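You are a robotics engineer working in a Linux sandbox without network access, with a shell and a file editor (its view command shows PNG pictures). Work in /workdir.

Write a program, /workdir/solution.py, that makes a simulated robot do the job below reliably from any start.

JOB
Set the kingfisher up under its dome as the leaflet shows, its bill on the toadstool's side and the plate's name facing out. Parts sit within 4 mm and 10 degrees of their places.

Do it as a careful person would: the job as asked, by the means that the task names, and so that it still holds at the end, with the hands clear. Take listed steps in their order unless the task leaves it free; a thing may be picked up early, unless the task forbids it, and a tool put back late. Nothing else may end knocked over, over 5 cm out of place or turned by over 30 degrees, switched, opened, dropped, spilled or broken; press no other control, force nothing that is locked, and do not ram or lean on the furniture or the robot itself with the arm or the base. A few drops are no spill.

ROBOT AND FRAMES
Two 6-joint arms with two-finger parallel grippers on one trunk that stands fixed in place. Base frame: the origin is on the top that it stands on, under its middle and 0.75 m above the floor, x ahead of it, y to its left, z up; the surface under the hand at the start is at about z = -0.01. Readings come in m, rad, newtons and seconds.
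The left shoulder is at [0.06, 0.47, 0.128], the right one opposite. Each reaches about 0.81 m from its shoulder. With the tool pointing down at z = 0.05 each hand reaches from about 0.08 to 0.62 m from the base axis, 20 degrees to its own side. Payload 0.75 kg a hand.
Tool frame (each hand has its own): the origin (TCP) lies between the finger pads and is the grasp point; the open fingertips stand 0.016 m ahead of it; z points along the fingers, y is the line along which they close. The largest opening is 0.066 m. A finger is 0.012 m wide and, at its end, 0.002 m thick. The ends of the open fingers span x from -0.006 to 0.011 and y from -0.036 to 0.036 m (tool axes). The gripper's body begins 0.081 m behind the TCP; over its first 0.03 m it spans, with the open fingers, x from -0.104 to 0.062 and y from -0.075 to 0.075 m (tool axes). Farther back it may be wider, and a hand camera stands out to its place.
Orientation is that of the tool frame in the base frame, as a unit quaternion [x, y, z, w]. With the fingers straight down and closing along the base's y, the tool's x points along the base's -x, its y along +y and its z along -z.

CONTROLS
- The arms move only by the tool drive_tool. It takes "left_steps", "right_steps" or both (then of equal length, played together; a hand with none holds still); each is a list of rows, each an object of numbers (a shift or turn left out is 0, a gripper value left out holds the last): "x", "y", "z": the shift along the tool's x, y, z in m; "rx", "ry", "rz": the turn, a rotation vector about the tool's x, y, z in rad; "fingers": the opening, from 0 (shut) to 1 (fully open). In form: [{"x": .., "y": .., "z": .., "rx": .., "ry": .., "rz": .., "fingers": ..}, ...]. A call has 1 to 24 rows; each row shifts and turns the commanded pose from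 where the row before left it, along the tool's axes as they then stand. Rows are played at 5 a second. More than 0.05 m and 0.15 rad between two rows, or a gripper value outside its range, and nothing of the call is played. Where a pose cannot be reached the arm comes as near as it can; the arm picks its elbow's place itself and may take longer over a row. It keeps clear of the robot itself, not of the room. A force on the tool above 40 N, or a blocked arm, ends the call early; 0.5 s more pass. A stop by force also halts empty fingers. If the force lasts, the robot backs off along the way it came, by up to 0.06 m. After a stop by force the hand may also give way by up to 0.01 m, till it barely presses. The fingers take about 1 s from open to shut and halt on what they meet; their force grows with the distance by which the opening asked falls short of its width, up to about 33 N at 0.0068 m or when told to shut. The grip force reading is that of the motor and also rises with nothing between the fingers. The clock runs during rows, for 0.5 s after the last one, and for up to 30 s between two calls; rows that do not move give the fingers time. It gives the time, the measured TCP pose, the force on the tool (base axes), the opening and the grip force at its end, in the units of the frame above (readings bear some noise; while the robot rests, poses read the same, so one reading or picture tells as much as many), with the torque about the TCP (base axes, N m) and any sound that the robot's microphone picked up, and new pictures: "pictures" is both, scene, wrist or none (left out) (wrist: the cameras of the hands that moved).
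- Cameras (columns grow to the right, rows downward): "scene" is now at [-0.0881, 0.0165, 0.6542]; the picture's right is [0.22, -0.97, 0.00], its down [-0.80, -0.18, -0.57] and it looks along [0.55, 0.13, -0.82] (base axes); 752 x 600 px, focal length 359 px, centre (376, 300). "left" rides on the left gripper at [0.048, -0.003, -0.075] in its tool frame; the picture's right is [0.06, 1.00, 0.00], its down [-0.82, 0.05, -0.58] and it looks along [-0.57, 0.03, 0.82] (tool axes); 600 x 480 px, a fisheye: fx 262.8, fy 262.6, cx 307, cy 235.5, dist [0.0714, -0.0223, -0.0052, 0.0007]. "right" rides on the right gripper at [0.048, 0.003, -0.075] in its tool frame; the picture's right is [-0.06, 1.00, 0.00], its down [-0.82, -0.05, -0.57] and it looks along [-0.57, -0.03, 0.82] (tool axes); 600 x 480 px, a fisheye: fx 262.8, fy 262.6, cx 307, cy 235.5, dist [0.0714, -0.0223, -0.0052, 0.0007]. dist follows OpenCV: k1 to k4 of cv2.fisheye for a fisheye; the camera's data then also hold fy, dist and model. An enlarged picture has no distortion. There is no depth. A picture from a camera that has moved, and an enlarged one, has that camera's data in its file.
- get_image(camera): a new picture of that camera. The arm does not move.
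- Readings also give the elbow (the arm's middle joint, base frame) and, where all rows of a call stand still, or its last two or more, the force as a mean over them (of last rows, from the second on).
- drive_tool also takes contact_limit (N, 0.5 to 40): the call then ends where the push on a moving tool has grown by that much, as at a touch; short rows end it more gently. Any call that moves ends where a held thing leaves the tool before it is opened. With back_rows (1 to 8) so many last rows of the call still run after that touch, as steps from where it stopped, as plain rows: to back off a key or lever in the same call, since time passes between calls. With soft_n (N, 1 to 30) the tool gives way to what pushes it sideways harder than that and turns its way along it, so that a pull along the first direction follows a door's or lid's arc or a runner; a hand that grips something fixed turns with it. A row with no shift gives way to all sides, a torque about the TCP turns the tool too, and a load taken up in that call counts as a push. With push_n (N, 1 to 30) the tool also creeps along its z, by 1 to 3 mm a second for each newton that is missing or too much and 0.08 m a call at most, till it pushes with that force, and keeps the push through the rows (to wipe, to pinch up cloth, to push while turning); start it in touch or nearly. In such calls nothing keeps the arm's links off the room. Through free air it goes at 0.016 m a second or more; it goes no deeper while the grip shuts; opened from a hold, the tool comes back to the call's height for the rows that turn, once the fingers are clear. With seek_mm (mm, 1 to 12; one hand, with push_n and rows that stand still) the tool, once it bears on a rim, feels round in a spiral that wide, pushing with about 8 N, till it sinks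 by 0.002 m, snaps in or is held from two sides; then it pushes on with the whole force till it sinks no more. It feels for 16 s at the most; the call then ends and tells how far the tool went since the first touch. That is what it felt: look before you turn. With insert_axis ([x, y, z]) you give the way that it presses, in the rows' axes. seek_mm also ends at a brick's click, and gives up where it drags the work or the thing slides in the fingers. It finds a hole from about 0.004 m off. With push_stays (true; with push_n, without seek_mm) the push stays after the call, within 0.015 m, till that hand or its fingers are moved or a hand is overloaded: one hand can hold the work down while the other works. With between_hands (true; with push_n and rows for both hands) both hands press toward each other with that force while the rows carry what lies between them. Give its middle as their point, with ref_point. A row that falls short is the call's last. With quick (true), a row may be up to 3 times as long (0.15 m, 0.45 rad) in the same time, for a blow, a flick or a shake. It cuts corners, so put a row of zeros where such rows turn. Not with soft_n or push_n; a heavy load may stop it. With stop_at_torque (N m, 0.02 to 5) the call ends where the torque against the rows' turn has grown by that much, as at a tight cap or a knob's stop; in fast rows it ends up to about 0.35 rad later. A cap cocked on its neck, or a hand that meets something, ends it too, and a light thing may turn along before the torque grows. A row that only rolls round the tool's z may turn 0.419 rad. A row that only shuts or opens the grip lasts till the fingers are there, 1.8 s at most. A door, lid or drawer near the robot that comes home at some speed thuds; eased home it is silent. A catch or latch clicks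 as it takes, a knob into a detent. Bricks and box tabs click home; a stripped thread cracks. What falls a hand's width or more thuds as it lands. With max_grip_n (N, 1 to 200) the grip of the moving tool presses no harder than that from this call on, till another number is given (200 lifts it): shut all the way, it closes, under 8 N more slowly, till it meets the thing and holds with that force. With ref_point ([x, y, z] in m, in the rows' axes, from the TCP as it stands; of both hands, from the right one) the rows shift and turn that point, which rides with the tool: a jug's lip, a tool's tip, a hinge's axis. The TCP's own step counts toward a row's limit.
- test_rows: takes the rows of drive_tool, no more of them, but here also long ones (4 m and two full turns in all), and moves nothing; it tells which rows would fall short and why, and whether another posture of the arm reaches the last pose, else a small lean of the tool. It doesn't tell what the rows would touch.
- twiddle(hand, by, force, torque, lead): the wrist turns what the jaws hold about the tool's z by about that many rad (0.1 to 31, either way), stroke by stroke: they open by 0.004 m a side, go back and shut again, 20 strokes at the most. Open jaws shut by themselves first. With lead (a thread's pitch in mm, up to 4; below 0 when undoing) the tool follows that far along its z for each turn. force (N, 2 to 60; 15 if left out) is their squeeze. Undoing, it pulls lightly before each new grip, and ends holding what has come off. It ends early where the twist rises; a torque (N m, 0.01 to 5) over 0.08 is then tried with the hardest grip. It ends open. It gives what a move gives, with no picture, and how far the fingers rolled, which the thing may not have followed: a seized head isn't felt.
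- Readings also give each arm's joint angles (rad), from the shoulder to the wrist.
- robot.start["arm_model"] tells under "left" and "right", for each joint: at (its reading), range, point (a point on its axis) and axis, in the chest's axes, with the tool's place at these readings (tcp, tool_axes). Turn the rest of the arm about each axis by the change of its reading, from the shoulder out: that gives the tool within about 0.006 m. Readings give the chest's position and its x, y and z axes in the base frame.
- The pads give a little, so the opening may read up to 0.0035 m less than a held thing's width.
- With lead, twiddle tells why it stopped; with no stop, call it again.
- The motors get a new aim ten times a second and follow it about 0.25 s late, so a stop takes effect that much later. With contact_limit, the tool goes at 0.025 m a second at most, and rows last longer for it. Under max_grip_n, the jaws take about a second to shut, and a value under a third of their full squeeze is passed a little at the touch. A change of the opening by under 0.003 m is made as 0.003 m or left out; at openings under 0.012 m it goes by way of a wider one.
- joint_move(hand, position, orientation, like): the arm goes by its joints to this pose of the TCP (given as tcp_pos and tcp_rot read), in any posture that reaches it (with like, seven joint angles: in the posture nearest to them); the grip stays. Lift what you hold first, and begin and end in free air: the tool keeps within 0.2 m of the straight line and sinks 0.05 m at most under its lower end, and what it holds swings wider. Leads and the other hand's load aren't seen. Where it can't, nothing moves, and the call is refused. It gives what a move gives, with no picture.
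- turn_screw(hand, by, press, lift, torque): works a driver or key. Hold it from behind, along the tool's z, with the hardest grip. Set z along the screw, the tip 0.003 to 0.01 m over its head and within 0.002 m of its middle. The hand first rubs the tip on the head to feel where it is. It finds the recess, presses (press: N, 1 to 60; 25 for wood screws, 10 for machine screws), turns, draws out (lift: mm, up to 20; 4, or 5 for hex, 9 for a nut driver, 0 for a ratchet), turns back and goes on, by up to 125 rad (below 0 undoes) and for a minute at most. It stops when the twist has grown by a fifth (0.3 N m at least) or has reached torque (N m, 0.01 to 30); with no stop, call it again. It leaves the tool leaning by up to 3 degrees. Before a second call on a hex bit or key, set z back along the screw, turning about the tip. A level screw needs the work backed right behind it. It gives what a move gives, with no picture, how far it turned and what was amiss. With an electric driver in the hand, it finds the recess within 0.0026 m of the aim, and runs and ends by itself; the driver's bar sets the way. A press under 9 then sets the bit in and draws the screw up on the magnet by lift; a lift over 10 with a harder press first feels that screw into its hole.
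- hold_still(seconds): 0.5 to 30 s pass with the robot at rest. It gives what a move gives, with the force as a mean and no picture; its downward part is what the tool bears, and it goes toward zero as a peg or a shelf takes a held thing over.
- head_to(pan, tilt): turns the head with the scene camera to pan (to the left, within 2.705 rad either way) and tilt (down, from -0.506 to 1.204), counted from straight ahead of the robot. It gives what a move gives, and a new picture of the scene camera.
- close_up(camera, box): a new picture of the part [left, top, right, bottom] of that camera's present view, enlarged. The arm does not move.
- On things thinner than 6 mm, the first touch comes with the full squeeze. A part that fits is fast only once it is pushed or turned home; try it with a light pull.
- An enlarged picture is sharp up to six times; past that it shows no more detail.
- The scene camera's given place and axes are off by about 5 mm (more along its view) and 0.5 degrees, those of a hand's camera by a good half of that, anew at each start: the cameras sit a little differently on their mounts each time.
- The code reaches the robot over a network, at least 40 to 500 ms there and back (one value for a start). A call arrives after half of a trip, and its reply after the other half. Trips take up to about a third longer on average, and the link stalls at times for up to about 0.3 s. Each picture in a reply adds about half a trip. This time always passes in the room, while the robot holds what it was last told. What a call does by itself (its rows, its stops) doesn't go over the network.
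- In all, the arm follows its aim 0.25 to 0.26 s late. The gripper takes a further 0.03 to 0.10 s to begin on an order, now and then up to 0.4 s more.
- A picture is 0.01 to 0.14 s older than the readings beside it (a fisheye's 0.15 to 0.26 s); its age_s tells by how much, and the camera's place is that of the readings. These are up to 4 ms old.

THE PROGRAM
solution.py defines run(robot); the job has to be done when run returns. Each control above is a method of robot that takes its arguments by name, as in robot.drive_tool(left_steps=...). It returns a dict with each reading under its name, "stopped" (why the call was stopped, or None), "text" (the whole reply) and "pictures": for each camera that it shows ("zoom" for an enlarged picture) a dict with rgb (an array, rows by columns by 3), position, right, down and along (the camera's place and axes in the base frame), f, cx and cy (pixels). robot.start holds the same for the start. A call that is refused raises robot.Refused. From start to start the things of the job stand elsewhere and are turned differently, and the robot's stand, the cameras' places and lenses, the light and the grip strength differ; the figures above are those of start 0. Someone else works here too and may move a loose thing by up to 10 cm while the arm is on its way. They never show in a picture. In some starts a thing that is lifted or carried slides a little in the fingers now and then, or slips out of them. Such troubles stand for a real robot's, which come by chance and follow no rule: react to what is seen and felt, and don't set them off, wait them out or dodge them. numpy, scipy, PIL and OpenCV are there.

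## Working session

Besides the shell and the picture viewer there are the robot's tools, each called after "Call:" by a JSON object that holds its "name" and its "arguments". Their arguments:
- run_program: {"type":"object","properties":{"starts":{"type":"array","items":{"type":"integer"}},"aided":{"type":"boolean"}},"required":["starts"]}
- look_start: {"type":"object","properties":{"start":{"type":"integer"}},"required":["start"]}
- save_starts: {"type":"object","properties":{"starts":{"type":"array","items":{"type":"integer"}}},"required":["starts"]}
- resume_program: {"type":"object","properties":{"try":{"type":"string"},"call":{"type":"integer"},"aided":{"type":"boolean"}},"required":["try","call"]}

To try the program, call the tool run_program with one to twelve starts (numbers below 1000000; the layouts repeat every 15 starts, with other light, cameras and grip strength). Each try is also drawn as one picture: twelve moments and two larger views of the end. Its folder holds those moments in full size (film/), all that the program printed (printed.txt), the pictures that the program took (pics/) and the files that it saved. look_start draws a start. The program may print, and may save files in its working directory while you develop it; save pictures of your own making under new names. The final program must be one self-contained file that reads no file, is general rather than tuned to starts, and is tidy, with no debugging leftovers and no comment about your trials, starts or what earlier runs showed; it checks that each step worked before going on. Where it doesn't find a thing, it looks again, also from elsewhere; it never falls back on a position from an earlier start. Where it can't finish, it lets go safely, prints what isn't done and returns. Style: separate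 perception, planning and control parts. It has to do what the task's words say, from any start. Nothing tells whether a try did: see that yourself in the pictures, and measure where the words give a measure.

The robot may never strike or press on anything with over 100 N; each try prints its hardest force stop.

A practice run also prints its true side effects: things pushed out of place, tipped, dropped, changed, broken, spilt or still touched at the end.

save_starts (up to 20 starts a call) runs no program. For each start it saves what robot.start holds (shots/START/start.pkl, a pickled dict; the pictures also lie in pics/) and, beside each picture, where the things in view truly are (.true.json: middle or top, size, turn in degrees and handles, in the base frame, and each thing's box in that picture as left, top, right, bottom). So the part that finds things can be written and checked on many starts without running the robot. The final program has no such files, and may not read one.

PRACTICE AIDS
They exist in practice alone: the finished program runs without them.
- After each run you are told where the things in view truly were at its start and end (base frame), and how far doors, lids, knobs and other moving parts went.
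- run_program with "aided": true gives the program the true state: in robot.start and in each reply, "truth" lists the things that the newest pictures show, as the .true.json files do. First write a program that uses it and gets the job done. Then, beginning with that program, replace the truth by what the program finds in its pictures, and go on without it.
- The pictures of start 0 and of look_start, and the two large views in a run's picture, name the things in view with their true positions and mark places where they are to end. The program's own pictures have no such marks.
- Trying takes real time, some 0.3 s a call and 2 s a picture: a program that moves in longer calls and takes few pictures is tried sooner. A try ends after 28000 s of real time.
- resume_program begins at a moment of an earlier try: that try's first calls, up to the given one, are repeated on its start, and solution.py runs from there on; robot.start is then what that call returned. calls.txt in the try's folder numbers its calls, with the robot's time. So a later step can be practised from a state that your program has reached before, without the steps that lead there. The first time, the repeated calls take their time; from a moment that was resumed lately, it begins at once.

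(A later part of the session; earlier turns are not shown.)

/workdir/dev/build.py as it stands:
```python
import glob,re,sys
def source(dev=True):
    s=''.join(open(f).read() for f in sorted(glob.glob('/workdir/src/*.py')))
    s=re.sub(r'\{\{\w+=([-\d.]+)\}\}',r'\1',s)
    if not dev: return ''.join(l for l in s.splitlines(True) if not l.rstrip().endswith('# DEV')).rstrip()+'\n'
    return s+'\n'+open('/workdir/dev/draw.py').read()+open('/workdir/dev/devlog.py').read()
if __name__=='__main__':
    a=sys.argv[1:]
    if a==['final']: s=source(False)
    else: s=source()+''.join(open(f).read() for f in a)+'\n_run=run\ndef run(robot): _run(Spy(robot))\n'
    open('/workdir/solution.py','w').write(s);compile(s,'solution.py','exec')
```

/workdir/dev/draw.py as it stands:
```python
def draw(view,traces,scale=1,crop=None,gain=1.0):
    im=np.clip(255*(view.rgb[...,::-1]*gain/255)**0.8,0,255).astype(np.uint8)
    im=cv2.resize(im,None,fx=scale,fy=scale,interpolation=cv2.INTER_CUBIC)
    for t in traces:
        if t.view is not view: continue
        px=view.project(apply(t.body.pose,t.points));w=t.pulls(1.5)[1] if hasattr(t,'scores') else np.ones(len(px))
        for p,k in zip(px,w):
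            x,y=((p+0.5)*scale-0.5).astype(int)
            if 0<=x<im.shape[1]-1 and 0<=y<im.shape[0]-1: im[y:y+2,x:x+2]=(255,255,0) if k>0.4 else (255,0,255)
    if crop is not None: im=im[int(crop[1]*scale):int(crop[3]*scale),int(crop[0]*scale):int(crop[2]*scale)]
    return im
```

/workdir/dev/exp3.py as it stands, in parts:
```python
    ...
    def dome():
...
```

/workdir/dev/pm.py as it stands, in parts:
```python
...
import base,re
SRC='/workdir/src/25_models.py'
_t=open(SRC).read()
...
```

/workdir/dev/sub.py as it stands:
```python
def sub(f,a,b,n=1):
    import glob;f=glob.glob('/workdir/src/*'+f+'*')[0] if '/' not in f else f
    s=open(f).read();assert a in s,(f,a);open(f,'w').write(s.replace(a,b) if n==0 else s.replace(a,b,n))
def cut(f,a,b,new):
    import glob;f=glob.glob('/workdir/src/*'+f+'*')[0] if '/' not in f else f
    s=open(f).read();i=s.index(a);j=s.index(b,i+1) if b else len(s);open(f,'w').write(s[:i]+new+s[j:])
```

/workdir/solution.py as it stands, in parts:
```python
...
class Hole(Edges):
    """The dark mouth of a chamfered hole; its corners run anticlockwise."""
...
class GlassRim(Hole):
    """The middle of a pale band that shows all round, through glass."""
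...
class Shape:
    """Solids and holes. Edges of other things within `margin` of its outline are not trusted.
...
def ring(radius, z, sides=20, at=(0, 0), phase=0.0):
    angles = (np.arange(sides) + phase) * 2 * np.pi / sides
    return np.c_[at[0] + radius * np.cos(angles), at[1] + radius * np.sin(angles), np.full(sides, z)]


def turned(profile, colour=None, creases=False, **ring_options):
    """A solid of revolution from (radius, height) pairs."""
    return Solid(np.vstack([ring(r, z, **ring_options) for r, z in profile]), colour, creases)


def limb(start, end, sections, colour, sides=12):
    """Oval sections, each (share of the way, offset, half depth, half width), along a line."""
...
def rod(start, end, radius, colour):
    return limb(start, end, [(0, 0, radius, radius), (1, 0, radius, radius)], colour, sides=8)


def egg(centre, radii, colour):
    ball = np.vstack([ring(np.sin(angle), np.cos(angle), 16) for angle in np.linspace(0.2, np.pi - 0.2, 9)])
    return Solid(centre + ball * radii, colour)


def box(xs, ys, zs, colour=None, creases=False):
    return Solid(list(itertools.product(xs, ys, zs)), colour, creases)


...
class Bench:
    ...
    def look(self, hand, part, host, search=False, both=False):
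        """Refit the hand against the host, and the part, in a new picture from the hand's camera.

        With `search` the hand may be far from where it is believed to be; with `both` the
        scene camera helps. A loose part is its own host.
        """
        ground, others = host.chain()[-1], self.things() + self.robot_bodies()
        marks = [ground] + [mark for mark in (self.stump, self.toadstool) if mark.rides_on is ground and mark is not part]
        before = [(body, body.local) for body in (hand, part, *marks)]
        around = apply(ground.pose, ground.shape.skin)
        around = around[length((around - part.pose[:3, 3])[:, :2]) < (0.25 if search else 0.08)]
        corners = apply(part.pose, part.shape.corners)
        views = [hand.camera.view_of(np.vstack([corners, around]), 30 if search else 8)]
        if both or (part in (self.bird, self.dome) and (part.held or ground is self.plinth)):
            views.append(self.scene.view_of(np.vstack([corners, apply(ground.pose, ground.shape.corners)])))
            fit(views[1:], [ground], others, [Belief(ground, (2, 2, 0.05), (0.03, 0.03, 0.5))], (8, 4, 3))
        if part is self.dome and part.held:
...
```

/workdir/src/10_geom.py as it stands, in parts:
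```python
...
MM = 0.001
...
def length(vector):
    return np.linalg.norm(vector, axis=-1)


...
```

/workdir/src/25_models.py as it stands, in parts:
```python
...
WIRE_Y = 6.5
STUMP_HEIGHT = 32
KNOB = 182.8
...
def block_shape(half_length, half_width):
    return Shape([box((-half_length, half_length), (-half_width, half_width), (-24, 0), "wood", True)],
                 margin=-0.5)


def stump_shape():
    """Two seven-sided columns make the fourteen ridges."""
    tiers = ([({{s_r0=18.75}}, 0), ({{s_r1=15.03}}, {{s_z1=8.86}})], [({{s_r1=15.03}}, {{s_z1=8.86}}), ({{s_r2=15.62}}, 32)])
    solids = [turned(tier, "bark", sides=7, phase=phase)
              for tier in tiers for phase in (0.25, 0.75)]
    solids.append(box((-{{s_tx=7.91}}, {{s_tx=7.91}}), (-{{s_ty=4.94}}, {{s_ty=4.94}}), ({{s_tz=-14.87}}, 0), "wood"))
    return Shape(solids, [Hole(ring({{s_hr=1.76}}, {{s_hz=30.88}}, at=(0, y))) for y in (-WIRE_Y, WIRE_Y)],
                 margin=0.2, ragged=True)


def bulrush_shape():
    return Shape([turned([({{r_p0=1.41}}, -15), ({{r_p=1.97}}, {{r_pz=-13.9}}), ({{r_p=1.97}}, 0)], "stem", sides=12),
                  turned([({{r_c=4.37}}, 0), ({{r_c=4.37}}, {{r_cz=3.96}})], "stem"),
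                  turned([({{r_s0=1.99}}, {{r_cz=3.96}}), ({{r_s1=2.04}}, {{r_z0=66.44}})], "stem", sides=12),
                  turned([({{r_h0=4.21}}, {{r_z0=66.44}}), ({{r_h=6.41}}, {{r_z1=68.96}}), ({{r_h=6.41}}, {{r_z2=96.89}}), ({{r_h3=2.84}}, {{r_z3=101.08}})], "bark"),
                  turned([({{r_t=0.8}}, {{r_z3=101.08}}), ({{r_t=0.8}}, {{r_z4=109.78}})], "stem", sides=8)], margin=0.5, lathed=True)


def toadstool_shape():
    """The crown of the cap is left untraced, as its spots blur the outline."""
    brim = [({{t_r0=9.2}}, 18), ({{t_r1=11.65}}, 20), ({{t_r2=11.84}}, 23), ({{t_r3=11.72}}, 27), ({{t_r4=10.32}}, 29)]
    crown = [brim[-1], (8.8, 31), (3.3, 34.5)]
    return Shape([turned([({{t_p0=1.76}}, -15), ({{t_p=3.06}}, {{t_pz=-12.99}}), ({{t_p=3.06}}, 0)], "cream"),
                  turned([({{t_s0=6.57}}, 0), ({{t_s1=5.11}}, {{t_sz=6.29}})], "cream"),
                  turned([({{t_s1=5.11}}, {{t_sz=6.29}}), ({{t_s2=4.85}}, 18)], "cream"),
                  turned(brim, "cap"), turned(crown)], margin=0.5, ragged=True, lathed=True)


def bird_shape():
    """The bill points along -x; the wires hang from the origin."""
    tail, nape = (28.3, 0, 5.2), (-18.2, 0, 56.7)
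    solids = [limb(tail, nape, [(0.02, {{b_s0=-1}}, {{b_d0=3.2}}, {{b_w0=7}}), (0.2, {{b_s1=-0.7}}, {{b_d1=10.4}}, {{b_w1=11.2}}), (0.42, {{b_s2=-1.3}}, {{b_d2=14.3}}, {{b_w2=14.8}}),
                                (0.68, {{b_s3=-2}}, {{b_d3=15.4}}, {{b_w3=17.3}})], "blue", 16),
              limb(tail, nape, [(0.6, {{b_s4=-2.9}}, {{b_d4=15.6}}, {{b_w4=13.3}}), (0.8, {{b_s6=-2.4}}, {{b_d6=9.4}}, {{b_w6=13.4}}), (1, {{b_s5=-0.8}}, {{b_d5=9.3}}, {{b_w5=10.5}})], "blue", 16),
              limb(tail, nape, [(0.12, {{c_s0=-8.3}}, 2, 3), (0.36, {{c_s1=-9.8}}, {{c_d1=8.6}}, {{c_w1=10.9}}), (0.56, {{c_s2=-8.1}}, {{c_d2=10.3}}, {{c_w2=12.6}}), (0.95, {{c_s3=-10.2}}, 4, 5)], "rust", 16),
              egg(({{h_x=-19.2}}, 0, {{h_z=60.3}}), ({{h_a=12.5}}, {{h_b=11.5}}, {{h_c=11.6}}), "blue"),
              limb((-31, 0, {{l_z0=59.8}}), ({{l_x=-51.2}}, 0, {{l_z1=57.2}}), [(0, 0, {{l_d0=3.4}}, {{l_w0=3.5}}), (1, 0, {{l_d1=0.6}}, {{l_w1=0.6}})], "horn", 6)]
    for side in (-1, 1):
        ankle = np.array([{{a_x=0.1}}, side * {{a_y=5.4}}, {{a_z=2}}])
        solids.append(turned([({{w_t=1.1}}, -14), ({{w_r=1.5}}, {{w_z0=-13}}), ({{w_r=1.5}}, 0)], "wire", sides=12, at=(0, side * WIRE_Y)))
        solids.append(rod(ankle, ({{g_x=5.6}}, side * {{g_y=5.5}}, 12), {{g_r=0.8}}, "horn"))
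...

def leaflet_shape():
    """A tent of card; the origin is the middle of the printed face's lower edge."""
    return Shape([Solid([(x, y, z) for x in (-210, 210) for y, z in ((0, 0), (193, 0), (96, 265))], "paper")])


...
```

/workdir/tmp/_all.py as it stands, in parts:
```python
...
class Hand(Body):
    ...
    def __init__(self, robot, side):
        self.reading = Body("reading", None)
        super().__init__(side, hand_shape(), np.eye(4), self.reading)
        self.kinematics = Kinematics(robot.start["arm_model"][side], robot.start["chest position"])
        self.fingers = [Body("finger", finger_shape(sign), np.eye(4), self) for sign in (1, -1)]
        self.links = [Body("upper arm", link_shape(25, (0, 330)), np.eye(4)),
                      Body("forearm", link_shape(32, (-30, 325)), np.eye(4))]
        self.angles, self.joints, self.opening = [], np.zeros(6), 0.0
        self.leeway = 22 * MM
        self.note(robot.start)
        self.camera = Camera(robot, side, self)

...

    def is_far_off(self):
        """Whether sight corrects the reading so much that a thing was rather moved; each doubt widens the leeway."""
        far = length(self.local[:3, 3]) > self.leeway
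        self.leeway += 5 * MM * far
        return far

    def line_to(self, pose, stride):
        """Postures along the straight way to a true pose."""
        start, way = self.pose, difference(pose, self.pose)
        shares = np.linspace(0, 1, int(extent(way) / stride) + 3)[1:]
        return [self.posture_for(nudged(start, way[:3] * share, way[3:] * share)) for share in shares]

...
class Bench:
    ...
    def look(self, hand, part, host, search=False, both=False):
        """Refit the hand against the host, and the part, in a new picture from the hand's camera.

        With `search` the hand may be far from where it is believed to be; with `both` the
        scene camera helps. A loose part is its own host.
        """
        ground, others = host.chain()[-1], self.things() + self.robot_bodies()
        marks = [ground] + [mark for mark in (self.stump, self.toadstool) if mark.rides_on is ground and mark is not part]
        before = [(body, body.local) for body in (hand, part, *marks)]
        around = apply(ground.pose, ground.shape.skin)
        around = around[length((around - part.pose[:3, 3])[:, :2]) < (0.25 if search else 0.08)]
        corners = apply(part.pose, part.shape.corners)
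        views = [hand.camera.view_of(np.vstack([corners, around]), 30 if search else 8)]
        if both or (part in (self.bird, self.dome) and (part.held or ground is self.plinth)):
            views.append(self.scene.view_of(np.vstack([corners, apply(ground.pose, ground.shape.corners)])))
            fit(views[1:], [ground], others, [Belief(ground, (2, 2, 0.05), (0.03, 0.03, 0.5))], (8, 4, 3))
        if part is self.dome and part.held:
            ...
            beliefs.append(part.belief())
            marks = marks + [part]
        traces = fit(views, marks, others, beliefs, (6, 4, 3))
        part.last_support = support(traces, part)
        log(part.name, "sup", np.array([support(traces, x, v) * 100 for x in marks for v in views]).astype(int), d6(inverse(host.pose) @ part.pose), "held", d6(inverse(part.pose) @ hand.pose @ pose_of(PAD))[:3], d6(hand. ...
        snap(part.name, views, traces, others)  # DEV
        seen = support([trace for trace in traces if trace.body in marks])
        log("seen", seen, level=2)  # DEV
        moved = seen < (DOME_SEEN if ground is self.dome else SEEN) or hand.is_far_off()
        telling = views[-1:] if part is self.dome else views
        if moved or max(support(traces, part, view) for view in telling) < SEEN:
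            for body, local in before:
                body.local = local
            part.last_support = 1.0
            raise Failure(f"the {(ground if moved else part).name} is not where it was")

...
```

View /workdir/tmp/m.png

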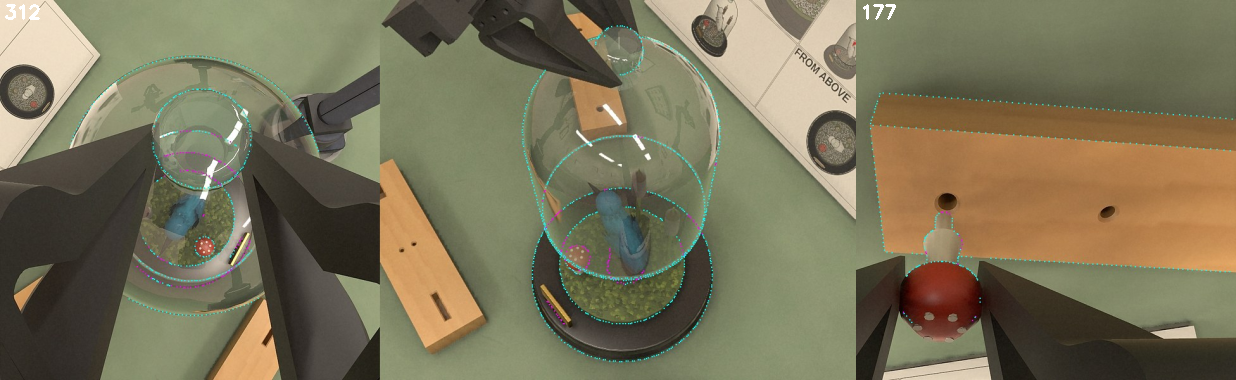

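```bash
cd /workdir && python3 - <<'EOF'
import sys;sys.path.insert(0,'dev')
from sub import *
cut('40_','    def is_far_off(','    def line_to(','''    def is_far_from(self, expected):
        """Whether sight corrects the pose so much that a thing was rather moved; each doubt widens the leeway."""
        far = length((self.pose - expected)[:3, 3]) > self.leeway
        self.leeway += 5 * MM * far
        return far

''')
sub('40_','self.leeway = 22 * MM','self.leeway = 20 * MM')
sub('45_','hand.is_far_off()','hand.is_far_from(expected)')
sub('45_','        before = [(body, body.local) for body in (hand, part, *marks)]','        expected, before = hand.pose, [(body, body.local) for body in (hand, part, *marks)]')
EOF
cat > dev/lint.py <<'EOF'
import sys,ast,re,collections;sys.path.insert(0,'/workdir/dev')
from build import source
s=source(False);t=ast.parse(s);print(len(s.splitlines()),'lines')
for i,l in enumerate(s.splitlines(),1):
    if len(l)>120: print('long',i,len(l),l.strip()[:70])
used=collections.Counter(n.id for n in ast.walk(t) if isinstance(n,ast.Name) and isinstance(n.ctx,ast.Load))+collections.Counter(n.attr for n in ast.walk(t) if isinstance(n,ast.Attribute) and isinstance(n.ctx,ast.Load))
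names={n.name for n in ast.walk(t) if isinstance(n,(ast.FunctionDef,ast.ClassDef))}|{n.attr for n in ast.walk(t) if isinstance(n,ast.Attribute)}|{n.id for n in ast.walk(t) if isinstance(n,ast.Name)}|{(n.asname or n.name) for n in ast.walk(t) if isinstance(n,ast.alias)}
print('unused',[n for n in names if not used[n]])
for f in ast.walk(t):
    if isinstance(f,ast.FunctionDef):
        L={n.id for n in ast.walk(f) if isinstance(n,ast.Name) and isinstance(n.ctx,ast.Load)}
        u=({n.id for n in ast.walk(f) if isinstance(n,ast.Name)}|{a.arg for a in f.args.args})-L-{'_','self'}
        if u: print(f.name,u)
import builtins
defined={n.id for n in ast.walk(t) if isinstance(n,ast.Name) and not isinstance(n.ctx,ast.Load)}|{n.arg for n in ast.walk(t) if isinstance(n,ast.arg)}|{n.name for n in ast.walk(t) if isinstance(n,(ast.FunctionDef,ast.ClassDef,ast.ExceptHandler))}|{(n.asname or n.name) for n in ast.walk(t) if isinstance(n,ast.alias)}|set(dir(builtins))
print('undefined',{n.id for n in ast.walk(t) if isinstance(n,ast.Name)}-defined)
EOF
python3 dev/lint.py; ls src; cat src/0* src/10_geom.py src/20_shapes.py
```

```text
1857 lines
long 335 137 limb(tail, nape, [(0.12, -8.3, 2, 3), (0.36, -9.8, 8.6, 10.9), (0.56, 
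long 1074 122 marks = [ground] + [mark for mark in (self.stump, self.toadstool) if m
unused ['run', '_']
seen_from {'eye'}
undefined set()
10_geom.py
20_shapes.py
25_models.py
30_track.py
35_search.py
40_eyes.py
45_bench.py
50_chain.py
55_plan.py
60_arm.py
70_job.py
import contextlib
import itertools
from dataclasses import dataclass

import cv2
import numpy as np
from scipy.ndimage import gaussian_filter1d, uniform_filter1d
from scipy.spatial import ConvexHull
from scipy.spatial.transform import Rotation

MM = 0.001
DEG = np.pi / 180
UP = np.array([0.0, 0.0, 1.0])
IDENTITY = np.eye(4)


class Failure(Exception):
    """A step did not work."""


# ----------------------------------------------------------------------------
# Geometry: poses are 4 x 4 matrices
# ----------------------------------------------------------------------------

def pose_of(position=(0, 0, 0), turn=(0, 0, 0)):
    pose = np.eye(4)
    pose[:3, :3] = Rotation.from_rotvec(turn).as_matrix()
    pose[:3, 3] = position
    return pose


def upright(position, yaw):
    return pose_of(position, (0, 0, yaw))


def inverse(pose):
    result = np.eye(4)
    result[:3, :3] = pose[:3, :3].T
    result[:3, 3] = -pose[:3, :3].T @ pose[:3, 3]
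    return result


def apply(pose, points):
    return np.asarray(points) @ pose[:3, :3].T + pose[:3, 3]


def nudged(pose, shift=(0, 0, 0), turn=(0, 0, 0)):
    """The pose shifted, and turned about its own origin, along the base's axes."""
    result = pose_of(pose[:3, 3] + shift, turn)
    result[:3, :3] = result[:3, :3] @ pose[:3, :3]
    return result


def carried(pose, origin, target):
    """The pose shifted and turned, along the base's axes, as far as `target` is from `origin`."""
    result = target @ inverse(origin) @ pose
    result[:3, 3] = (pose + target - origin)[:3, 3]
    return result


def raised(pose, height):
    return nudged(pose, UP * height)


def backed(pose, distance):
    return pose @ pose_of(-UP * distance)


def difference(pose, other):
    """The shift and turn (six numbers, base axes) that take `other` to `pose`."""
    turn = Rotation.from_matrix(pose[:3, :3] @ other[:3, :3].T).as_rotvec()
    return np.r_[pose[:3, 3] - other[:3, 3], turn]


def length(vector):
    return np.linalg.norm(vector, axis=-1)


def extent(move):
    """One size for a shift and turn, in which a radian counts as 0.3 m."""
    return max(length(move[:3]), 0.3 * length(move[3:]))


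def unit(vector):
    return vector / np.maximum(length(vector), 1e-12)[..., None]


def yaw_of(pose):
    return np.arctan2(pose[1, 0] - pose[0, 1], pose[0, 0] + pose[1, 1])


def lean_of(pose):
    return np.arccos(np.clip(pose[2, 2], -1, 1))


def wrapped(angle):
    return (angle + np.pi) % (2 * np.pi) - np.pi


# ----------------------------------------------------------------------------
# Perception: shapes, built from convex solids and measured in millimetres
# ----------------------------------------------------------------------------

class Edges:
    """Points along edges, each with its direction and the normals of its two faces."""

    def __init__(self, starts, ends, first, second, colour, creases):
        spans = ends - starts
        spacing = max(0.5 * MM, np.ptp(starts, axis=0).max() / 80)
        counts = np.ceil(length(spans) / spacing).astype(int)
        edge = np.repeat(np.arange(len(spans)), counts)
        along = np.concatenate([(np.arange(n) + 0.5) / n for n in counts])
        self.points = starts[edge] + along[:, None] * spans[edge]
        self.tangents = unit(spans)[edge]
        self.first, self.second = first[edge], second[edge]
        self.creases = creases[edge]
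        self.colour = colour

    def seen_from(self, eye):
        """Points, directions, outward directions and is-outline flags of the edges that show."""
        rays = unit(eye - self.points)
        first, second = (rays * self.first).sum(1), (rays * self.second).sum(1)
        outline = first * second < 0
        shown = outline | (self.creases & (first > 0.12) & (second > 0.12))
        outward = self.first * abs(second)[:, None] + self.second * abs(first)[:, None]
        return self.points[shown], self.tangents[shown], outward[shown], outline[shown]


class Solid:
    """The convex hull of some corners. One without a colour hides things but is not traced."""

    def __init__(self, corners, colour=None, creases=False):
        self.corners = np.asarray(corners, float) * MM
        self.colour = colour
        hull = ConvexHull(self.corners)
        self.planes = np.unique(hull.equations.round(7), axis=0)
        self.centre = (self.corners.min(0) + self.corners.max(0)) / 2
        self.radius = length(self.corners - self.centre).max()
        face, corner = np.nonzero(hull.neighbors > np.arange(len(hull.neighbors))[:, None])
        first, second = hull.equations[face, :3], hull.equations[hull.neighbors[face, corner], :3]
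        starts = self.corners[hull.simplices[face, (corner + 1) % 3]]
        ends = self.corners[hull.simplices[face, (corner + 2) % 3]]
        bend = (first * second).sum(1)
        real = bend < 0.9999
        self.edges = Edges(starts[real], ends[real], first[real], second[real], colour,
                           (bend[real] < 0.4) & creases)

    def distance(self, points):
        """A lower bound of each point's distance from the solid; negative inside."""
        return (points @ self.planes[:, :3].T + self.planes[:, 3]).max(-1)

    def stretch(self, eye, rays, margin):
        """Where unit rays from the eye enter and leave the solid; they miss if entry > exit."""
        entry, leave = np.full(len(rays), np.inf), np.full(len(rays), -np.inf)
        near = length(np.cross(rays, self.centre - eye)) < self.radius + 2 * abs(margin)
        if near.any():
            slope = rays[near] @ self.planes[:, :3].T
            slope[abs(slope) < 1e-9] = 1e-9
            reach = (margin - self.planes[:, :3] @ eye - self.planes[:, 3]) / slope
            entry[near] = np.where(slope < 0, reach, 0).max(1)
            leave[near] = np.where(slope > 0, reach, np.inf).min(1)
        return entry, leave


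class Hole(Edges):
    """The dark mouth of a chamfered hole; its corners run anticlockwise."""

    def __init__(self, corners):
        self.corners = np.asarray(corners, float) * MM
        ends = np.roll(self.corners, -1, axis=0)
        inward = unit(np.cross(UP, ends - self.corners))
        super().__init__(self.corners, ends, unit(inward + UP), -inward, "hole",
                         np.ones(len(ends), bool))

    def seen_from(self, eye):
        rays = unit(eye - self.points)
        shown = ((rays * self.first).sum(1) > 0) & (rays[:, 2] > 0.25)
        return self.points[shown], self.tangents[shown], self.second[shown], self.creases[shown]


class GlassRim(Hole):
    """The middle of a pale band that shows all round, through glass."""

    WIDTH = 2.5 * MM

    def __init__(self, corners):
        super().__init__(corners)
        self.colour = "glass rim"

    def seen_from(self, eye):
        return self.points, self.tangents, self.second, ~self.creases


class Shape:
    """Solids and holes. Edges of other things within `margin` of its outline are not trusted.

    A clear shape hides nothing; a ragged one has no true edges within its own colour;
    a lathed one is the same whichever way it is turned about its z.
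    """

    def __init__(self, solids, holes=(), margin=0.0, clear=False, ragged=False, lathed=False):
        self.solids, self.holes, self.margin = solids, list(holes), margin * MM
        self.clear, self.ragged, self.lathed = clear, ragged, lathed
        self.traced = [solid.edges for solid in solids if solid.colour] + self.holes
        self.corners = np.vstack([solid.corners for solid in solids])
        self.centre = (self.corners.min(0) + self.corners.max(0)) / 2
        self.radius = length(self.corners - self.centre).max()
        points = np.vstack([self.corners] + [solid.edges.points for solid in solids])
        cells = np.round(points * 10 / self.radius)
        self.skin = points[np.unique(cells, axis=0, return_index=True)[1]]


def ring(radius, z, sides=20, at=(0, 0), phase=0.0):
    angles = (np.arange(sides) + phase) * 2 * np.pi / sides
    return np.c_[at[0] + radius * np.cos(angles), at[1] + radius * np.sin(angles), np.full(sides, z)]


def turned(profile, colour=None, creases=False, **ring_options):
    """A solid of revolution from (radius, height) pairs."""
    return Solid(np.vstack([ring(r, z, **ring_options) for r, z in profile]), colour, creases)


def limb(start, end, sections, colour, sides=12):
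    """Oval sections, each (share of the way, offset, half depth, half width), along a line."""
    way = np.subtract(end, start)
    deep = unit(np.cross((0, 1, 0), way))
    wide = unit(np.cross(way, deep))
    return Solid([start + share * way + (offset + depth * c) * deep + width * s * wide
                  for share, offset, depth, width in sections
                  for c, s, _ in ring(1, 0, sides, phase=0.5)], colour)


def rod(start, end, radius, colour):
    return limb(start, end, [(0, 0, radius, radius), (1, 0, radius, radius)], colour, sides=8)


def egg(centre, radii, colour):
    ball = np.vstack([ring(np.sin(angle), np.cos(angle), 16) for angle in np.linspace(0.2, np.pi - 0.2, 9)])
    return Solid(centre + ball * radii, colour)


def box(xs, ys, zs, colour=None, creases=False):
    return Solid(list(itertools.product(xs, ys, zs)), colour, creases)


def oblong(half_x, half_y, z, at):
    return [(at[0] + sx * half_x, at[1] + sy * half_y, z)
            for sx, sy in ((1, 1), (-1, 1), (-1, -1), (1, -1))]

cat: 'src/0*': No such file or directory
```

```bash
cd /workdir && cp -r src tmp/src_param && sed -i -E 's/\{\{\w+=([-0-9.]+)\}\}/\1/g' src/25_models.py && python3 - <<'EOF'
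import sys;sys.path.insert(0,'dev')
from sub import *
cut('25_','def stump_shape','def leaflet_shape','''def stump_shape():
    """Two seven-sided columns make the fourteen ridges."""
    tiers = ([(18.75, 0), (15.03, 8.86)], [(15.03, 8.86), (15.62, STUMP_HEIGHT)])
    trunk = [turned(tier, "bark", sides=7, phase=phase) for tier in tiers for phase in (0.25, 0.75)]
    tenon = box((-7.91, 7.91), (-4.94, 4.94), (-14.87, 0), "wood")
    holes = [Hole(ring(1.76, 30.88, at=(0, y))) for y in (-WIRE_Y, WIRE_Y)]
    return Shape(trunk + [tenon], holes, margin=0.2, ragged=True)


def bulrush_shape():
    peg = turned([(1.41, -15), (1.97, -13.9), (1.97, 0)], "stem", sides=12)
    collar = turned([(4.37, 0), (4.37, 3.96)], "stem")
    stalk = turned([(1.99, 3.96), (2.04, 66.44)], "stem", sides=12)
    spike = turned([(4.21, 66.44), (6.41, 68.96), (6.41, 96.89), (2.84, 101.08)], "bark")
    tip = turned([(0.8, 101.08), (0.8, 109.78)], "stem", sides=8)
    return Shape([peg, collar, stalk, spike, tip], margin=0.5, lathed=True)


def toadstool_shape():
    """The crown of the cap is left untraced, as its spots blur the outline."""
    peg = turned([(1.76, -15), (3.06, -12.99), (3.06, 0)], "cream")
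    foot = turned([(6.57, 0), (5.11, 6.29)], "cream")
    stalk = turned([(5.11, 6.29), (4.85, 18)], "cream")
    brim = turned([(9.2, 18), (11.65, 20), (11.84, 23), (11.72, 27), (10.32, 29)], "cap")
    crown = turned([(10.32, 29), (8.8, 31), (3.3, 34.5)])
    return Shape([peg, foot, stalk, brim, crown], margin=0.5, ragged=True, lathed=True)


def bird_shape():
    """The bill points along -x; the wires hang from the origin."""
    tail, nape = (28.3, 0, 5.2), (-18.2, 0, 56.7)
    back = [(0.02, -1, 3.2, 7), (0.2, -0.7, 10.4, 11.2), (0.42, -1.3, 14.3, 14.8), (0.68, -2, 15.4, 17.3)]
    neck = [(0.6, -2.9, 15.6, 13.3), (0.8, -2.4, 9.4, 13.4), (1, -0.8, 9.3, 10.5)]
    breast = [(0.12, -8.3, 2, 3), (0.36, -9.8, 8.6, 10.9), (0.56, -8.1, 10.3, 12.6), (0.95, -10.2, 4, 5)]
    head = egg((-19.2, 0, 60.3), (12.5, 11.5, 11.6), "blue")
    bill = limb((-31, 0, 59.8), (-51.2, 0, 57.2), [(0, 0, 3.4, 3.5), (1, 0, 0.6, 0.6)], "horn", 6)
    solids = [limb(tail, nape, back, "blue"), limb(tail, nape, neck, "blue"), limb(tail, nape, breast, "rust"),
              head, bill]
    for side in (-1, 1):
        ankle = np.array([0.1, side * 5.4, 2])
        wire = turned([(1.1, -14), (1.5, -13), (1.5, 0)], "wire", sides=12, at=(0, side * WIRE_Y))
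        leg = rod(ankle, (5.6, side * 5.5, 12), 0.8, "horn")
        toes = [rod(ankle, ankle + (x, y, 0.1), 0.5, "horn")
                for x, y in ((-5.4, -2.5), (-6.6, 0), (-5.4, 2.5), (3.8, 0))]
        solids += [wire, leg, *toes]
    return Shape(solids, margin=0.5, ragged=True)


def plate_shape():
    """The name is on the -y face."""
    face = box((-22.76, 22.76), (-1.49, 1.49), (0.25, 18.43), "brass", creases=True)
    tab = box((-14.95, 14.95), (-1.5, 1.5), (-9.14, 0.25), "brass")
    return Shape([face, tab], margin=0.5)


def dome_shape():
    vault = [(66.9 * np.cos(angle), 99.3 + 62.8 * np.sin(angle)) for angle in np.linspace(0, 1.45, 12)]
    bell = turned([(66.9, 0)] + vault, "glass", sides=36)
    knob = egg((0, 0, KNOB), (14, 14, 13.2), "glass")
    neck = turned([(12, 162), (9, 174)])
    return Shape([bell, knob, neck], [GlassRim(ring(65.8, 1.1, 48))], clear=True, lathed=True)


''')
sub('20_','sections, colour, sides=12','sections, colour, sides=16')
sub('25_','(-24, 0), "wood", True)','(-24, 0), "wood", creases=True)')
sub('45_','''        marks = [ground] + [mark for mark in (self.stump, self.toadstool) if mark.rides_on is ground and mark is not part]
''','''        marks = [ground] + [mark for mark in (self.stump, self.toadstool)
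                            if mark.rides_on is ground and mark is not part]
''')
sub('10_','import contextlib','''"""Mounts the kingfisher under its dome: stump, bulrushes, toadstool, bird, plate, dome.

Perception fits solid models of the things to the edges in the pictures; this gives the things'
poses and also the hand's true one. Planning chooses grips and free ways among these models.
Control leads the soft arms there in short moves, each checked by a new look.
"""

import contextlib''')
EOF
sed -i 's#/workdir/src/25#/workdir/tmp/src_param/25#; s#src/25_#tmp/src_param/25_#' dev/pm.py; grep -n "25" dev/pm.py | cut -c1-120; python3 dev/lint.py; export OMP_NUM_THREADS=1;  M=0 python3 dev/mock.py 5 2>&1 | tail -n 4 | cut -c1-300; python3 dev/build.py && cp solution.py tmp/sol_029.py
```

```text
3:SRC='/workdir/tmp/src_param/25_models.py'
24:SH=dict(plinth=plinth_shape(),gblock=block_shape(85,25),bblock=block_shape(105,30),left=hand_shape(),right=hand_shape
25:SH['upper arm']=link_shape(25,(0,330));SH['forearm']=link_shape(32,(-30,325));FS=[finger_shape(1),finger_shape(-1)]
37:    im=cv2.remap(v.rgb,px,None,cv2.INTER_CUBIC);im=(255*(np.clip(im,0,255)/255)**gamma).astype(np.uint8)[...,::-1].co
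40:            cv2.putText(im,str(x),(int((x-x0)*s)-6,im.shape[0]-3),0,0.33,(255,255,255))
42:                cv2.drawMarker(im,(int(round((x-x0)*s)),int(round((y1-y)*s))),(255,255,0),0,3)
43:                if x-grid<x0: cv2.putText(im,str(y),(0,int((y1-y)*s)+3),0,0.33,(255,255,255))
1870 lines
unused ['run', '_']
seen_from {'eye'}
undefined set()
The kingfisher stands under its dome.
[1, 1, 1, 1, 1, 1, 1] 258 calls 75 s
== m0_mock
 | 16 stump l12 #0.09 t18 lvvv+ | 51 bulrus l12 #0.02 t25 lvvv+ | 87 bulrus l12 #0.01 t25 lvvv+ | 117 toadst l12 #0.10 t20 lvvv+ | 147 bird l12 #0.08 t20 lvvv+ | 188 plate l12 #0.15 t10 lvv+ | 216 dome l12 #0.12 t-45 lvv+
```

Call:
{"name": "run_program", "arguments": {"starts": [43,44,45,46,47,48,49,50,51,52,53,54]}}

```text
start 43: the program ran to its end; ended at 498 s after 310 calls; force stops 0; side effects: none; picture: runs/029_start43/film.png
truly, at the start (base frame, m): stump middle [0.139, 0.291, 0.026], turned -103.0 degrees; bulrush middle [0.319, 0.295, 0.061], turned -53.0 degrees; bulrush middle [0.355, 0.247, 0.061], turned -53.0 degrees; toadstool middle [0.392, 0.199, 0.027], turned -53.0 degrees; wired kingfisher middle [0.126, 0.234, 0.045], turned -103.0 degrees; kingfisher plate middle [0.106, 0.145, 0.022], turned -103.0 degrees; knobbed dome middle [0.236, -0.162, 0.088], turned -79.0 degrees; groundwork block middle [0.355, 0.247, 0.006], turned -53.0 degrees; bird block middle [0.122, 0.218, 0.006], turned -103.0 degrees; kingfisher leaflet middle [0.599, 0.127, 0.126], turned -76.0 degrees; mossy plinth middle [0.315, 0.031, 0.009], turned -88.0 degrees
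truly, at the end (base frame, m): stump middle [0.315, 0.025, 0.032], turned -88.0 degrees; bulrush middle [0.352, 0.007, 0.067], turned -72.0 degrees; bulrush middle [0.351, 0.054, 0.067], turned -69.0 degrees; toadstool middle [0.277, 0.05, 0.033], turned -87.0 degrees; wired kingfisher middle [0.315, 0.041, 0.083], turned -88.0 degrees; kingfisher plate middle [0.237, 0.028, 0.021], turned -88.0 degrees; knobbed dome middle [0.317, 0.03, 0.111], turned -74.0 degrees; groundwork block middle [0.356, 0.248, 0.006], turned -53.0 degrees
The kingfisher stands under its dome.

start 44: the program ran to its end; ended at 451 s after 340 calls; force stops 0; side effects: none; picture: runs/029_start44/film.png
truly, at the start (base frame, m): stump middle [0.219, 0.452, 0.03], turned -76.0 degrees; bulrush middle [0.464, 0.429, 0.065], turned -127.0 degrees; bulrush middle [0.428, 0.381, 0.065], turned -127.0 degrees; toadstool middle [0.393, 0.333, 0.031], turned -127.0 degrees; wired kingfisher middle [0.233, 0.395, 0.05], turned -76.0 degrees; kingfisher plate middle [0.255, 0.307, 0.026], turned -76.0 degrees; knobbed dome middle [0.28, -0.055, 0.092], turned -86.0 degrees; bird block middle [0.237, 0.379, 0.01], turned -76.0 degrees; groundwork block middle [0.428, 0.381, 0.01], turned -127.0 degrees
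truly, at the end (base frame, m): stump middle [0.333, 0.139, 0.036], turned -92.0 degrees; bulrush middle [0.369, 0.119, 0.071], turned -165.0 degrees; bulrush middle [0.37, 0.167, 0.071], turned -166.0 degrees; toadstool middle [0.296, 0.167, 0.037], turned -150.0 degrees; wired kingfisher middle [0.333, 0.155, 0.088], turned -92.0 degrees; kingfisher plate middle [0.255, 0.147, 0.025], turned -91.0 degrees; knobbed dome middle [0.334, 0.144, 0.115], turned -58.0 degrees; groundwork block middle [0.427, 0.382, 0.01], turned -126.0 degrees; bird block middle [0.235, 0.379, 0.01], turned -77.0 degrees
The kingfisher stands under its dome.

start 45: the program ran to its end; ended at 561 s after 292 calls; force stops 0; side effects: none; picture: runs/029_start45/film.png
truly, at the start (base frame, m): stump middle [0.17, 0.345, 0.026], turned -101.0 degrees; bulrush middle [0.326, 0.369, 0.061], turned -109.0 degrees; bulrush middle [0.306, 0.312, 0.061], turned -109.0 degrees; toadstool middle [0.287, 0.255, 0.027], turned -109.0 degrees; wired kingfisher middle [0.159, 0.287, 0.046], turned -101.0 degrees; kingfisher plate middle [0.142, 0.197, 0.022], turned -101.0 degrees; knobbed dome middle [0.246, -0.123, 0.088], turned -120.0 degrees; groundwork block middle [0.306, 0.312, 0.006], turned -109.0 degrees; bird block middle [0.156, 0.271, 0.006], turned -101.0 degrees; mossy plinth middle [0.335, 0.099, 0.009], turned -94.0 degrees
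truly, at the end (base frame, m): stump middle [0.335, 0.093, 0.032], turned -93.0 degrees; bulrush middle [0.369, 0.071, 0.067], turned -138.0 degrees; bulrush middle [0.372, 0.119, 0.067], turned -124.0 degrees; toadstool middle [0.298, 0.122, 0.033], turned -93.0 degrees; wired kingfisher middle [0.336, 0.109, 0.084], turned -93.0 degrees; kingfisher plate middle [0.257, 0.104, 0.021], turned -93.0 degrees; knobbed dome middle [0.333, 0.099, 0.111], turned -108.0 degrees; groundwork block middle [0.305, 0.313, 0.006], turned -109.0 degrees; bird block middle [0.156, 0.272, 0.006], turned -101.0 degrees
The kingfisher stands under its dome.

start 46: the program ran to its end; ended at 428 s after 297 calls; force stops 0; side effects: none; picture: runs/029_start46/film.png
truly, at the start (base frame, m): stump middle [0.248, 0.455, 0.027], turned -90.0 degrees; bulrush middle [0.367, 0.389, 0.062], turned -94.0 degrees; bulrush middle [0.363, 0.329, 0.062], turned -94.0 degrees; toadstool middle [0.36, 0.269, 0.028], turned -94.0 degrees; wired kingfisher middle [0.248, 0.395, 0.046], turned -90.0 degrees; kingfisher plate middle [0.248, 0.305, 0.023], turned -90.0 degrees; knobbed dome middle [0.272, -0.092, 0.089], turned -129.0 degrees; bird block middle [0.248, 0.38, 0.007], turned -90.0 degrees; groundwork block middle [0.363, 0.329, 0.007], turned -94.0 degrees; kingfisher leaflet middle [0.617, 0.22, 0.127], turned -111.0 degrees; mossy plinth middle [0.333, 0.118, 0.01], turned -92.0 degrees
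truly, at the end (base frame, m): stump middle [0.332, 0.112, 0.033], turned -93.0 degrees; bulrush middle [0.368, 0.09, 0.068], turned -127.0 degrees; bulrush middle [0.37, 0.138, 0.068], turned -124.0 degrees; toadstool middle [0.296, 0.139, 0.034], turned -107.0 degrees; wired kingfisher middle [0.333, 0.128, 0.084], turned -93.0 degrees; kingfisher plate middle [0.255, 0.121, 0.022], turned -92.0 degrees; knobbed dome middle [0.334, 0.117, 0.112], turned -114.0 degrees; bird block middle [0.249, 0.378, 0.007], turned -91.0 degrees; groundwork block middle [0.364, 0.33, 0.007], turned -93.0 degrees
The kingfisher stands under its dome.

start 47: the program ran to its end; ended at 586 s after 360 calls; force stops 0; side effects: none; picture: runs/029_start47/film.png
truly, at the start (base frame, m): stump middle [0.216, 0.459, 0.024], turned -110.0 degrees; bulrush middle [0.382, 0.413, 0.058], turned -91.0 degrees; bulrush middle [0.381, 0.353, 0.058], turned -91.0 degrees; toadstool middle [0.38, 0.293, 0.025], turned -91.0 degrees; wired kingfisher middle [0.196, 0.404, 0.043], turned -110.0 degrees; kingfisher plate middle [0.164, 0.319, 0.02], turned -110.0 degrees; knobbed dome middle [0.259, -0.097, 0.086], turned -64.0 degrees; groundwork block middle [0.381, 0.353, 0.003], turned -91.0 degrees; kingfisher leaflet middle [0.539, 0.218, 0.124], turned -89.0 degrees; bird block middle [0.19, 0.389, 0.003], turned -110.0 degrees; mossy plinth middle [0.302, 0.146, 0.006], turned -90.0 degrees
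truly, at the end (base frame, m): stump middle [0.302, 0.14, 0.03], turned -91.0 degrees; bulrush middle [0.338, 0.119, 0.064], turned -147.0 degrees; bulrush middle [0.338, 0.168, 0.064], turned -125.0 degrees; toadstool middle [0.264, 0.167, 0.031], turned -121.0 degrees; wired kingfisher middle [0.302, 0.156, 0.081], turned -91.0 degrees; kingfisher plate middle [0.224, 0.146, 0.019], turned -90.0 degrees; knobbed dome middle [0.303, 0.146, 0.109], turned -63.0 degrees; groundwork block middle [0.381, 0.352, 0.003], turned -91.0 degrees; bird block middle [0.215, 0.375, 0.003], turned -110.0 degrees
The kingfisher stands under its dome.

start 48: the program ran to its end; ended at 445 s after 324 calls; force stops 0; side effects: none; picture: runs/029_start48/film.png
truly, at the start (base frame, m): stump middle [0.24, 0.448, 0.026], turned -94.0 degrees; bulrush middle [0.377, 0.404, 0.061], turned -94.0 degrees; bulrush middle [0.373, 0.344, 0.061], turned -94.0 degrees; toadstool middle [0.369, 0.285, 0.027], turned -94.0 degrees; wired kingfisher middle [0.236, 0.389, 0.046], turned -94.0 degrees; kingfisher plate middle [0.229, 0.298, 0.022], turned -94.0 degrees; knobbed dome middle [0.268, -0.046, 0.088], turned -85.0 degrees; bird block middle [0.234, 0.373, 0.006], turned -94.0 degrees; groundwork block middle [0.373, 0.344, 0.006], turned -94.0 degrees; mossy plinth middle [0.335, 0.143, 0.009], turned -92.0 degrees
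truly, at the end (base frame, m): stump middle [0.335, 0.137, 0.032], turned -92.0 degrees; bulrush middle [0.37, 0.115, 0.067], turned -123.0 degrees; bulrush middle [0.372, 0.164, 0.067], turned -123.0 degrees; toadstool middle [0.298, 0.164, 0.033], turned -106.0 degrees; wired kingfisher middle [0.335, 0.153, 0.084], turned -92.0 degrees; kingfisher plate middle [0.257, 0.145, 0.021], turned -91.0 degrees; knobbed dome middle [0.335, 0.143, 0.111], turned -70.0 degrees; bird block middle [0.233, 0.372, 0.006], turned -94.0 degrees; groundwork block middle [0.371, 0.344, 0.006], turned -95.0 degrees
The kingfisher stands under its dome.

start 49: the program ran to its end; ended at 484 s after 314 calls; force stops 0; side effects: none; picture: runs/029_start49/film.png
truly, at the start (base frame, m): stump middle [0.152, 0.361, 0.03], turned -115.0 degrees; bulrush middle [0.357, 0.343, 0.064], turned -111.0 degrees; bulrush middle [0.336, 0.287, 0.064], turned -111.0 degrees; toadstool middle [0.314, 0.231, 0.031], turned -111.0 degrees; wired kingfisher middle [0.126, 0.308, 0.049], turned -115.0 degrees; kingfisher plate middle [0.088, 0.226, 0.026], turned -115.0 degrees; knobbed dome middle [0.254, -0.141, 0.092], turned -66.0 degrees; groundwork block middle [0.336, 0.287, 0.009], turned -111.0 degrees; bird block middle [0.12, 0.293, 0.009], turned -115.0 degrees; kingfisher leaflet middle [0.558, 0.19, 0.13], turned -79.0 degrees
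truly, at the end (base frame, m): stump middle [0.303, 0.063, 0.036], turned -84.0 degrees; bulrush middle [0.342, 0.047, 0.07], turned -144.0 degrees; bulrush middle [0.337, 0.094, 0.07], turned -129.0 degrees; toadstool middle [0.263, 0.084, 0.037], turned -128.0 degrees; wired kingfisher middle [0.302, 0.078, 0.087], turned -84.0 degrees; kingfisher plate middle [0.226, 0.06, 0.025], turned -84.0 degrees; knobbed dome middle [0.303, 0.07, 0.115], turned -62.0 degrees; groundwork block middle [0.336, 0.287, 0.009], turned -112.0 degrees; bird block middle [0.138, 0.275, 0.009], turned -115.0 degrees
The kingfisher stands under its dome.

start 50: the program ran to its end; ended at 445 s after 298 calls; force stops 0; side effects: none; picture: runs/029_start50/film.png
truly, at the start (base frame, m): stump middle [0.28, 0.462, 0.028], turned -100.0 degrees; bulrush middle [0.388, 0.435, 0.063], turned -86.0 degrees; bulrush middle [0.393, 0.375, 0.063], turned -86.0 degrees; toadstool middle [0.397, 0.315, 0.029], turned -86.0 degrees; wired kingfisher middle [0.27, 0.403, 0.048], turned -100.0 degrees; kingfisher plate middle [0.255, 0.314, 0.024], turned -100.0 degrees; knobbed dome middle [0.181, -0.064, 0.09], turned -85.0 degrees; bird block middle [0.268, 0.388, 0.008], turned -100.0 degrees; groundwork block middle [0.393, 0.375, 0.008], turned -86.0 degrees; mossy plinth middle [0.336, 0.118, 0.011], turned -93.0 degrees; kingfisher leaflet middle [0.588, 0.16, 0.129], turned -85.0 degrees
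truly, at the end (base frame, m): stump middle [0.336, 0.113, 0.034], turned -93.0 degrees; bulrush middle [0.371, 0.09, 0.069], turned -124.0 degrees; bulrush middle [0.373, 0.139, 0.069], turned -123.0 degrees; toadstool middle [0.3, 0.14, 0.035], turned -123.0 degrees; wired kingfisher middle [0.337, 0.128, 0.086], turned -93.0 degrees; kingfisher plate middle [0.258, 0.122, 0.023], turned -92.0 degrees; knobbed dome middle [0.338, 0.117, 0.113], turned -43.0 degrees; bird block middle [0.268, 0.388, 0.008], turned -100.0 degrees; groundwork block middle [0.393, 0.373, 0.008], turned -86.0 degrees
The kingfisher stands under its dome.

start 51: the program ran to its end; ended at 496 s after 340 calls; force stops 0; side effects: none; picture: runs/029_start51/film.png
truly, at the start (base frame, m): stump middle [0.195, 0.449, 0.026], turned -87.0 degrees; bulrush middle [0.361, 0.373, 0.06], turned -55.0 degrees; bulrush middle [0.396, 0.324, 0.06], turned -55.0 degrees; toadstool middle [0.43, 0.275, 0.027], turned -55.0 degrees; wired kingfisher middle [0.198, 0.389, 0.045], turned -87.0 degrees; kingfisher plate middle [0.202, 0.299, 0.022], turned -87.0 degrees; knobbed dome middle [0.212, -0.064, 0.088], turned -93.0 degrees; mossy plinth middle [0.318, 0.11, 0.008], turned -92.0 degrees; bird block middle [0.199, 0.374, 0.005], turned -87.0 degrees; groundwork block middle [0.396, 0.324, 0.005], turned -55.0 degrees; kingfisher leaflet middle [0.642, 0.103, 0.126], turned -91.0 degrees
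truly, at the end (base frame, m): stump middle [0.317, 0.104, 0.032], turned -92.0 degrees; bulrush middle [0.353, 0.083, 0.066], turned -92.0 degrees; bulrush middle [0.355, 0.131, 0.066], turned -78.0 degrees; toadstool middle [0.281, 0.132, 0.033], turned -92.0 degrees; wired kingfisher middle [0.318, 0.12, 0.083], turned -92.0 degrees; kingfisher plate middle [0.24, 0.113, 0.021], turned -92.0 degrees; knobbed dome middle [0.318, 0.108, 0.111], turned -80.0 degrees; bird block middle [0.223, 0.369, 0.005], turned -86.0 degrees; groundwork block middle [0.393, 0.326, 0.005], turned -55.0 degrees
The kingfisher stands under its dome.

start 52: the program ran to its end; ended at 669 s after 498 calls; force stops 0; side effects: none; picture: runs/029_start52/film.png
truly, at the start (base frame, m): stump middle [0.112, 0.331, 0.031], turned -82.0 degrees; bulrush middle [0.234, 0.348, 0.066], turned -48.0 degrees; bulrush middle [0.274, 0.303, 0.066], turned -48.0 degrees; toadstool middle [0.314, 0.259, 0.032], turned -48.0 degrees; wired kingfisher middle [0.121, 0.272, 0.05], turned -82.0 degrees; kingfisher plate middle [0.133, 0.182, 0.027], turned -82.0 degrees; knobbed dome middle [0.242, -0.138, 0.093], turned -106.0 degrees; groundwork block middle [0.274, 0.303, 0.011], turned -48.0 degrees; bird block middle [0.123, 0.256, 0.011], turned -82.0 degrees
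truly, at the end (base frame, m): stump middle [0.318, 0.061, 0.037], turned -87.0 degrees; bulrush middle [0.355, 0.043, 0.072], turned -73.0 degrees; bulrush middle [0.353, 0.091, 0.072], turned -72.0 degrees; toadstool middle [0.279, 0.085, 0.038], turned -73.0 degrees; wired kingfisher middle [0.317, 0.077, 0.088], turned -87.0 degrees; kingfisher plate middle [0.143, 0.134, 0.017], turned -82.0 degrees; knobbed dome middle [0.242, -0.138, 0.093], turned -106.0 degrees; groundwork block middle [0.274, 0.303, 0.011], turned -48.0 degrees
Stopped: the plate is not to be seen
Not mounted: plate, dome

start 53: the program ran to its end; ended at 518 s after 350 calls; force stops 0; side effects: none; picture: runs/029_start53/film.png
truly, at the start (base frame, m): stump middle [0.17, 0.377, 0.026], turned -134.0 degrees; bulrush middle [0.458, 0.217, 0.061], turned -153.0 degrees; bulrush middle [0.404, 0.19, 0.061], turned -153.0 degrees; toadstool middle [0.351, 0.163, 0.027], turned -153.0 degrees; wired kingfisher middle [0.13, 0.334, 0.046], turned -134.0 degrees; kingfisher plate middle [0.067, 0.269, 0.022], turned -134.0 degrees; knobbed dome middle [0.101, -0.131, 0.088], turned -142.0 degrees; bird block middle [0.119, 0.323, 0.006], turned -134.0 degrees; groundwork block middle [0.404, 0.19, 0.006], turned -153.0 degrees; kingfisher leaflet middle [0.477, -0.065, 0.126], turned -130.0 degrees; mossy plinth middle [0.173, 0.091, 0.009], turned -129.0 degrees
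truly, at the end (base frame, m): stump middle [0.169, 0.086, 0.032], turned -128.0 degrees; bulrush middle [0.185, 0.048, 0.067], turned 173.0 degrees; bulrush middle [0.215, 0.085, 0.067], turned -172.0 degrees; toadstool middle [0.156, 0.13, 0.033], turned 171.0 degrees; wired kingfisher middle [0.179, 0.098, 0.084], turned -128.0 degrees; kingfisher plate middle [0.112, 0.139, 0.021], turned -129.0 degrees; knobbed dome middle [0.175, 0.091, 0.111], turned -129.0 degrees; bird block middle [0.137, 0.303, 0.006], turned -133.0 degrees; kingfisher leaflet middle [0.477, -0.065, 0.126], turned -130.0 degrees
The kingfisher stands under its dome.

start 54: the program ran to its end; ended at 487 s after 304 calls; force stops 0; side effects: none; picture: runs/029_start54/film.png
truly, at the start (base frame, m): stump middle [0.22, 0.447, 0.026], turned -97.0 degrees; bulrush middle [0.387, 0.37, 0.06], turned -130.0 degrees; bulrush middle [0.348, 0.324, 0.06], turned -130.0 degrees; toadstool middle [0.309, 0.278, 0.027], turned -130.0 degrees; wired kingfisher middle [0.213, 0.388, 0.045], turned -97.0 degrees; kingfisher plate middle [0.203, 0.298, 0.022], turned -97.0 degrees; knobbed dome middle [0.262, -0.104, 0.088], turned -126.0 degrees; bird block middle [0.212, 0.373, 0.005], turned -97.0 degrees; groundwork block middle [0.348, 0.324, 0.005], turned -130.0 degrees; mossy plinth middle [0.334, 0.132, 0.008], turned -92.0 degrees
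truly, at the end (base frame, m): stump middle [0.334, 0.126, 0.032], turned -92.0 degrees; bulrush middle [0.369, 0.104, 0.066], turned -166.0 degrees; bulrush middle [0.37, 0.153, 0.066], turned -151.0 degrees; toadstool middle [0.297, 0.153, 0.033], turned -137.0 degrees; wired kingfisher middle [0.335, 0.142, 0.083], turned -92.0 degrees; kingfisher plate middle [0.256, 0.135, 0.021], turned -92.0 degrees; knobbed dome middle [0.335, 0.132, 0.111], turned -111.0 degrees; bird block middle [0.213, 0.373, 0.005], turned -97.0 degrees; groundwork block middle [0.349, 0.325, 0.005], turned -130.0 degrees
The kingfisher stands under its dome.
```

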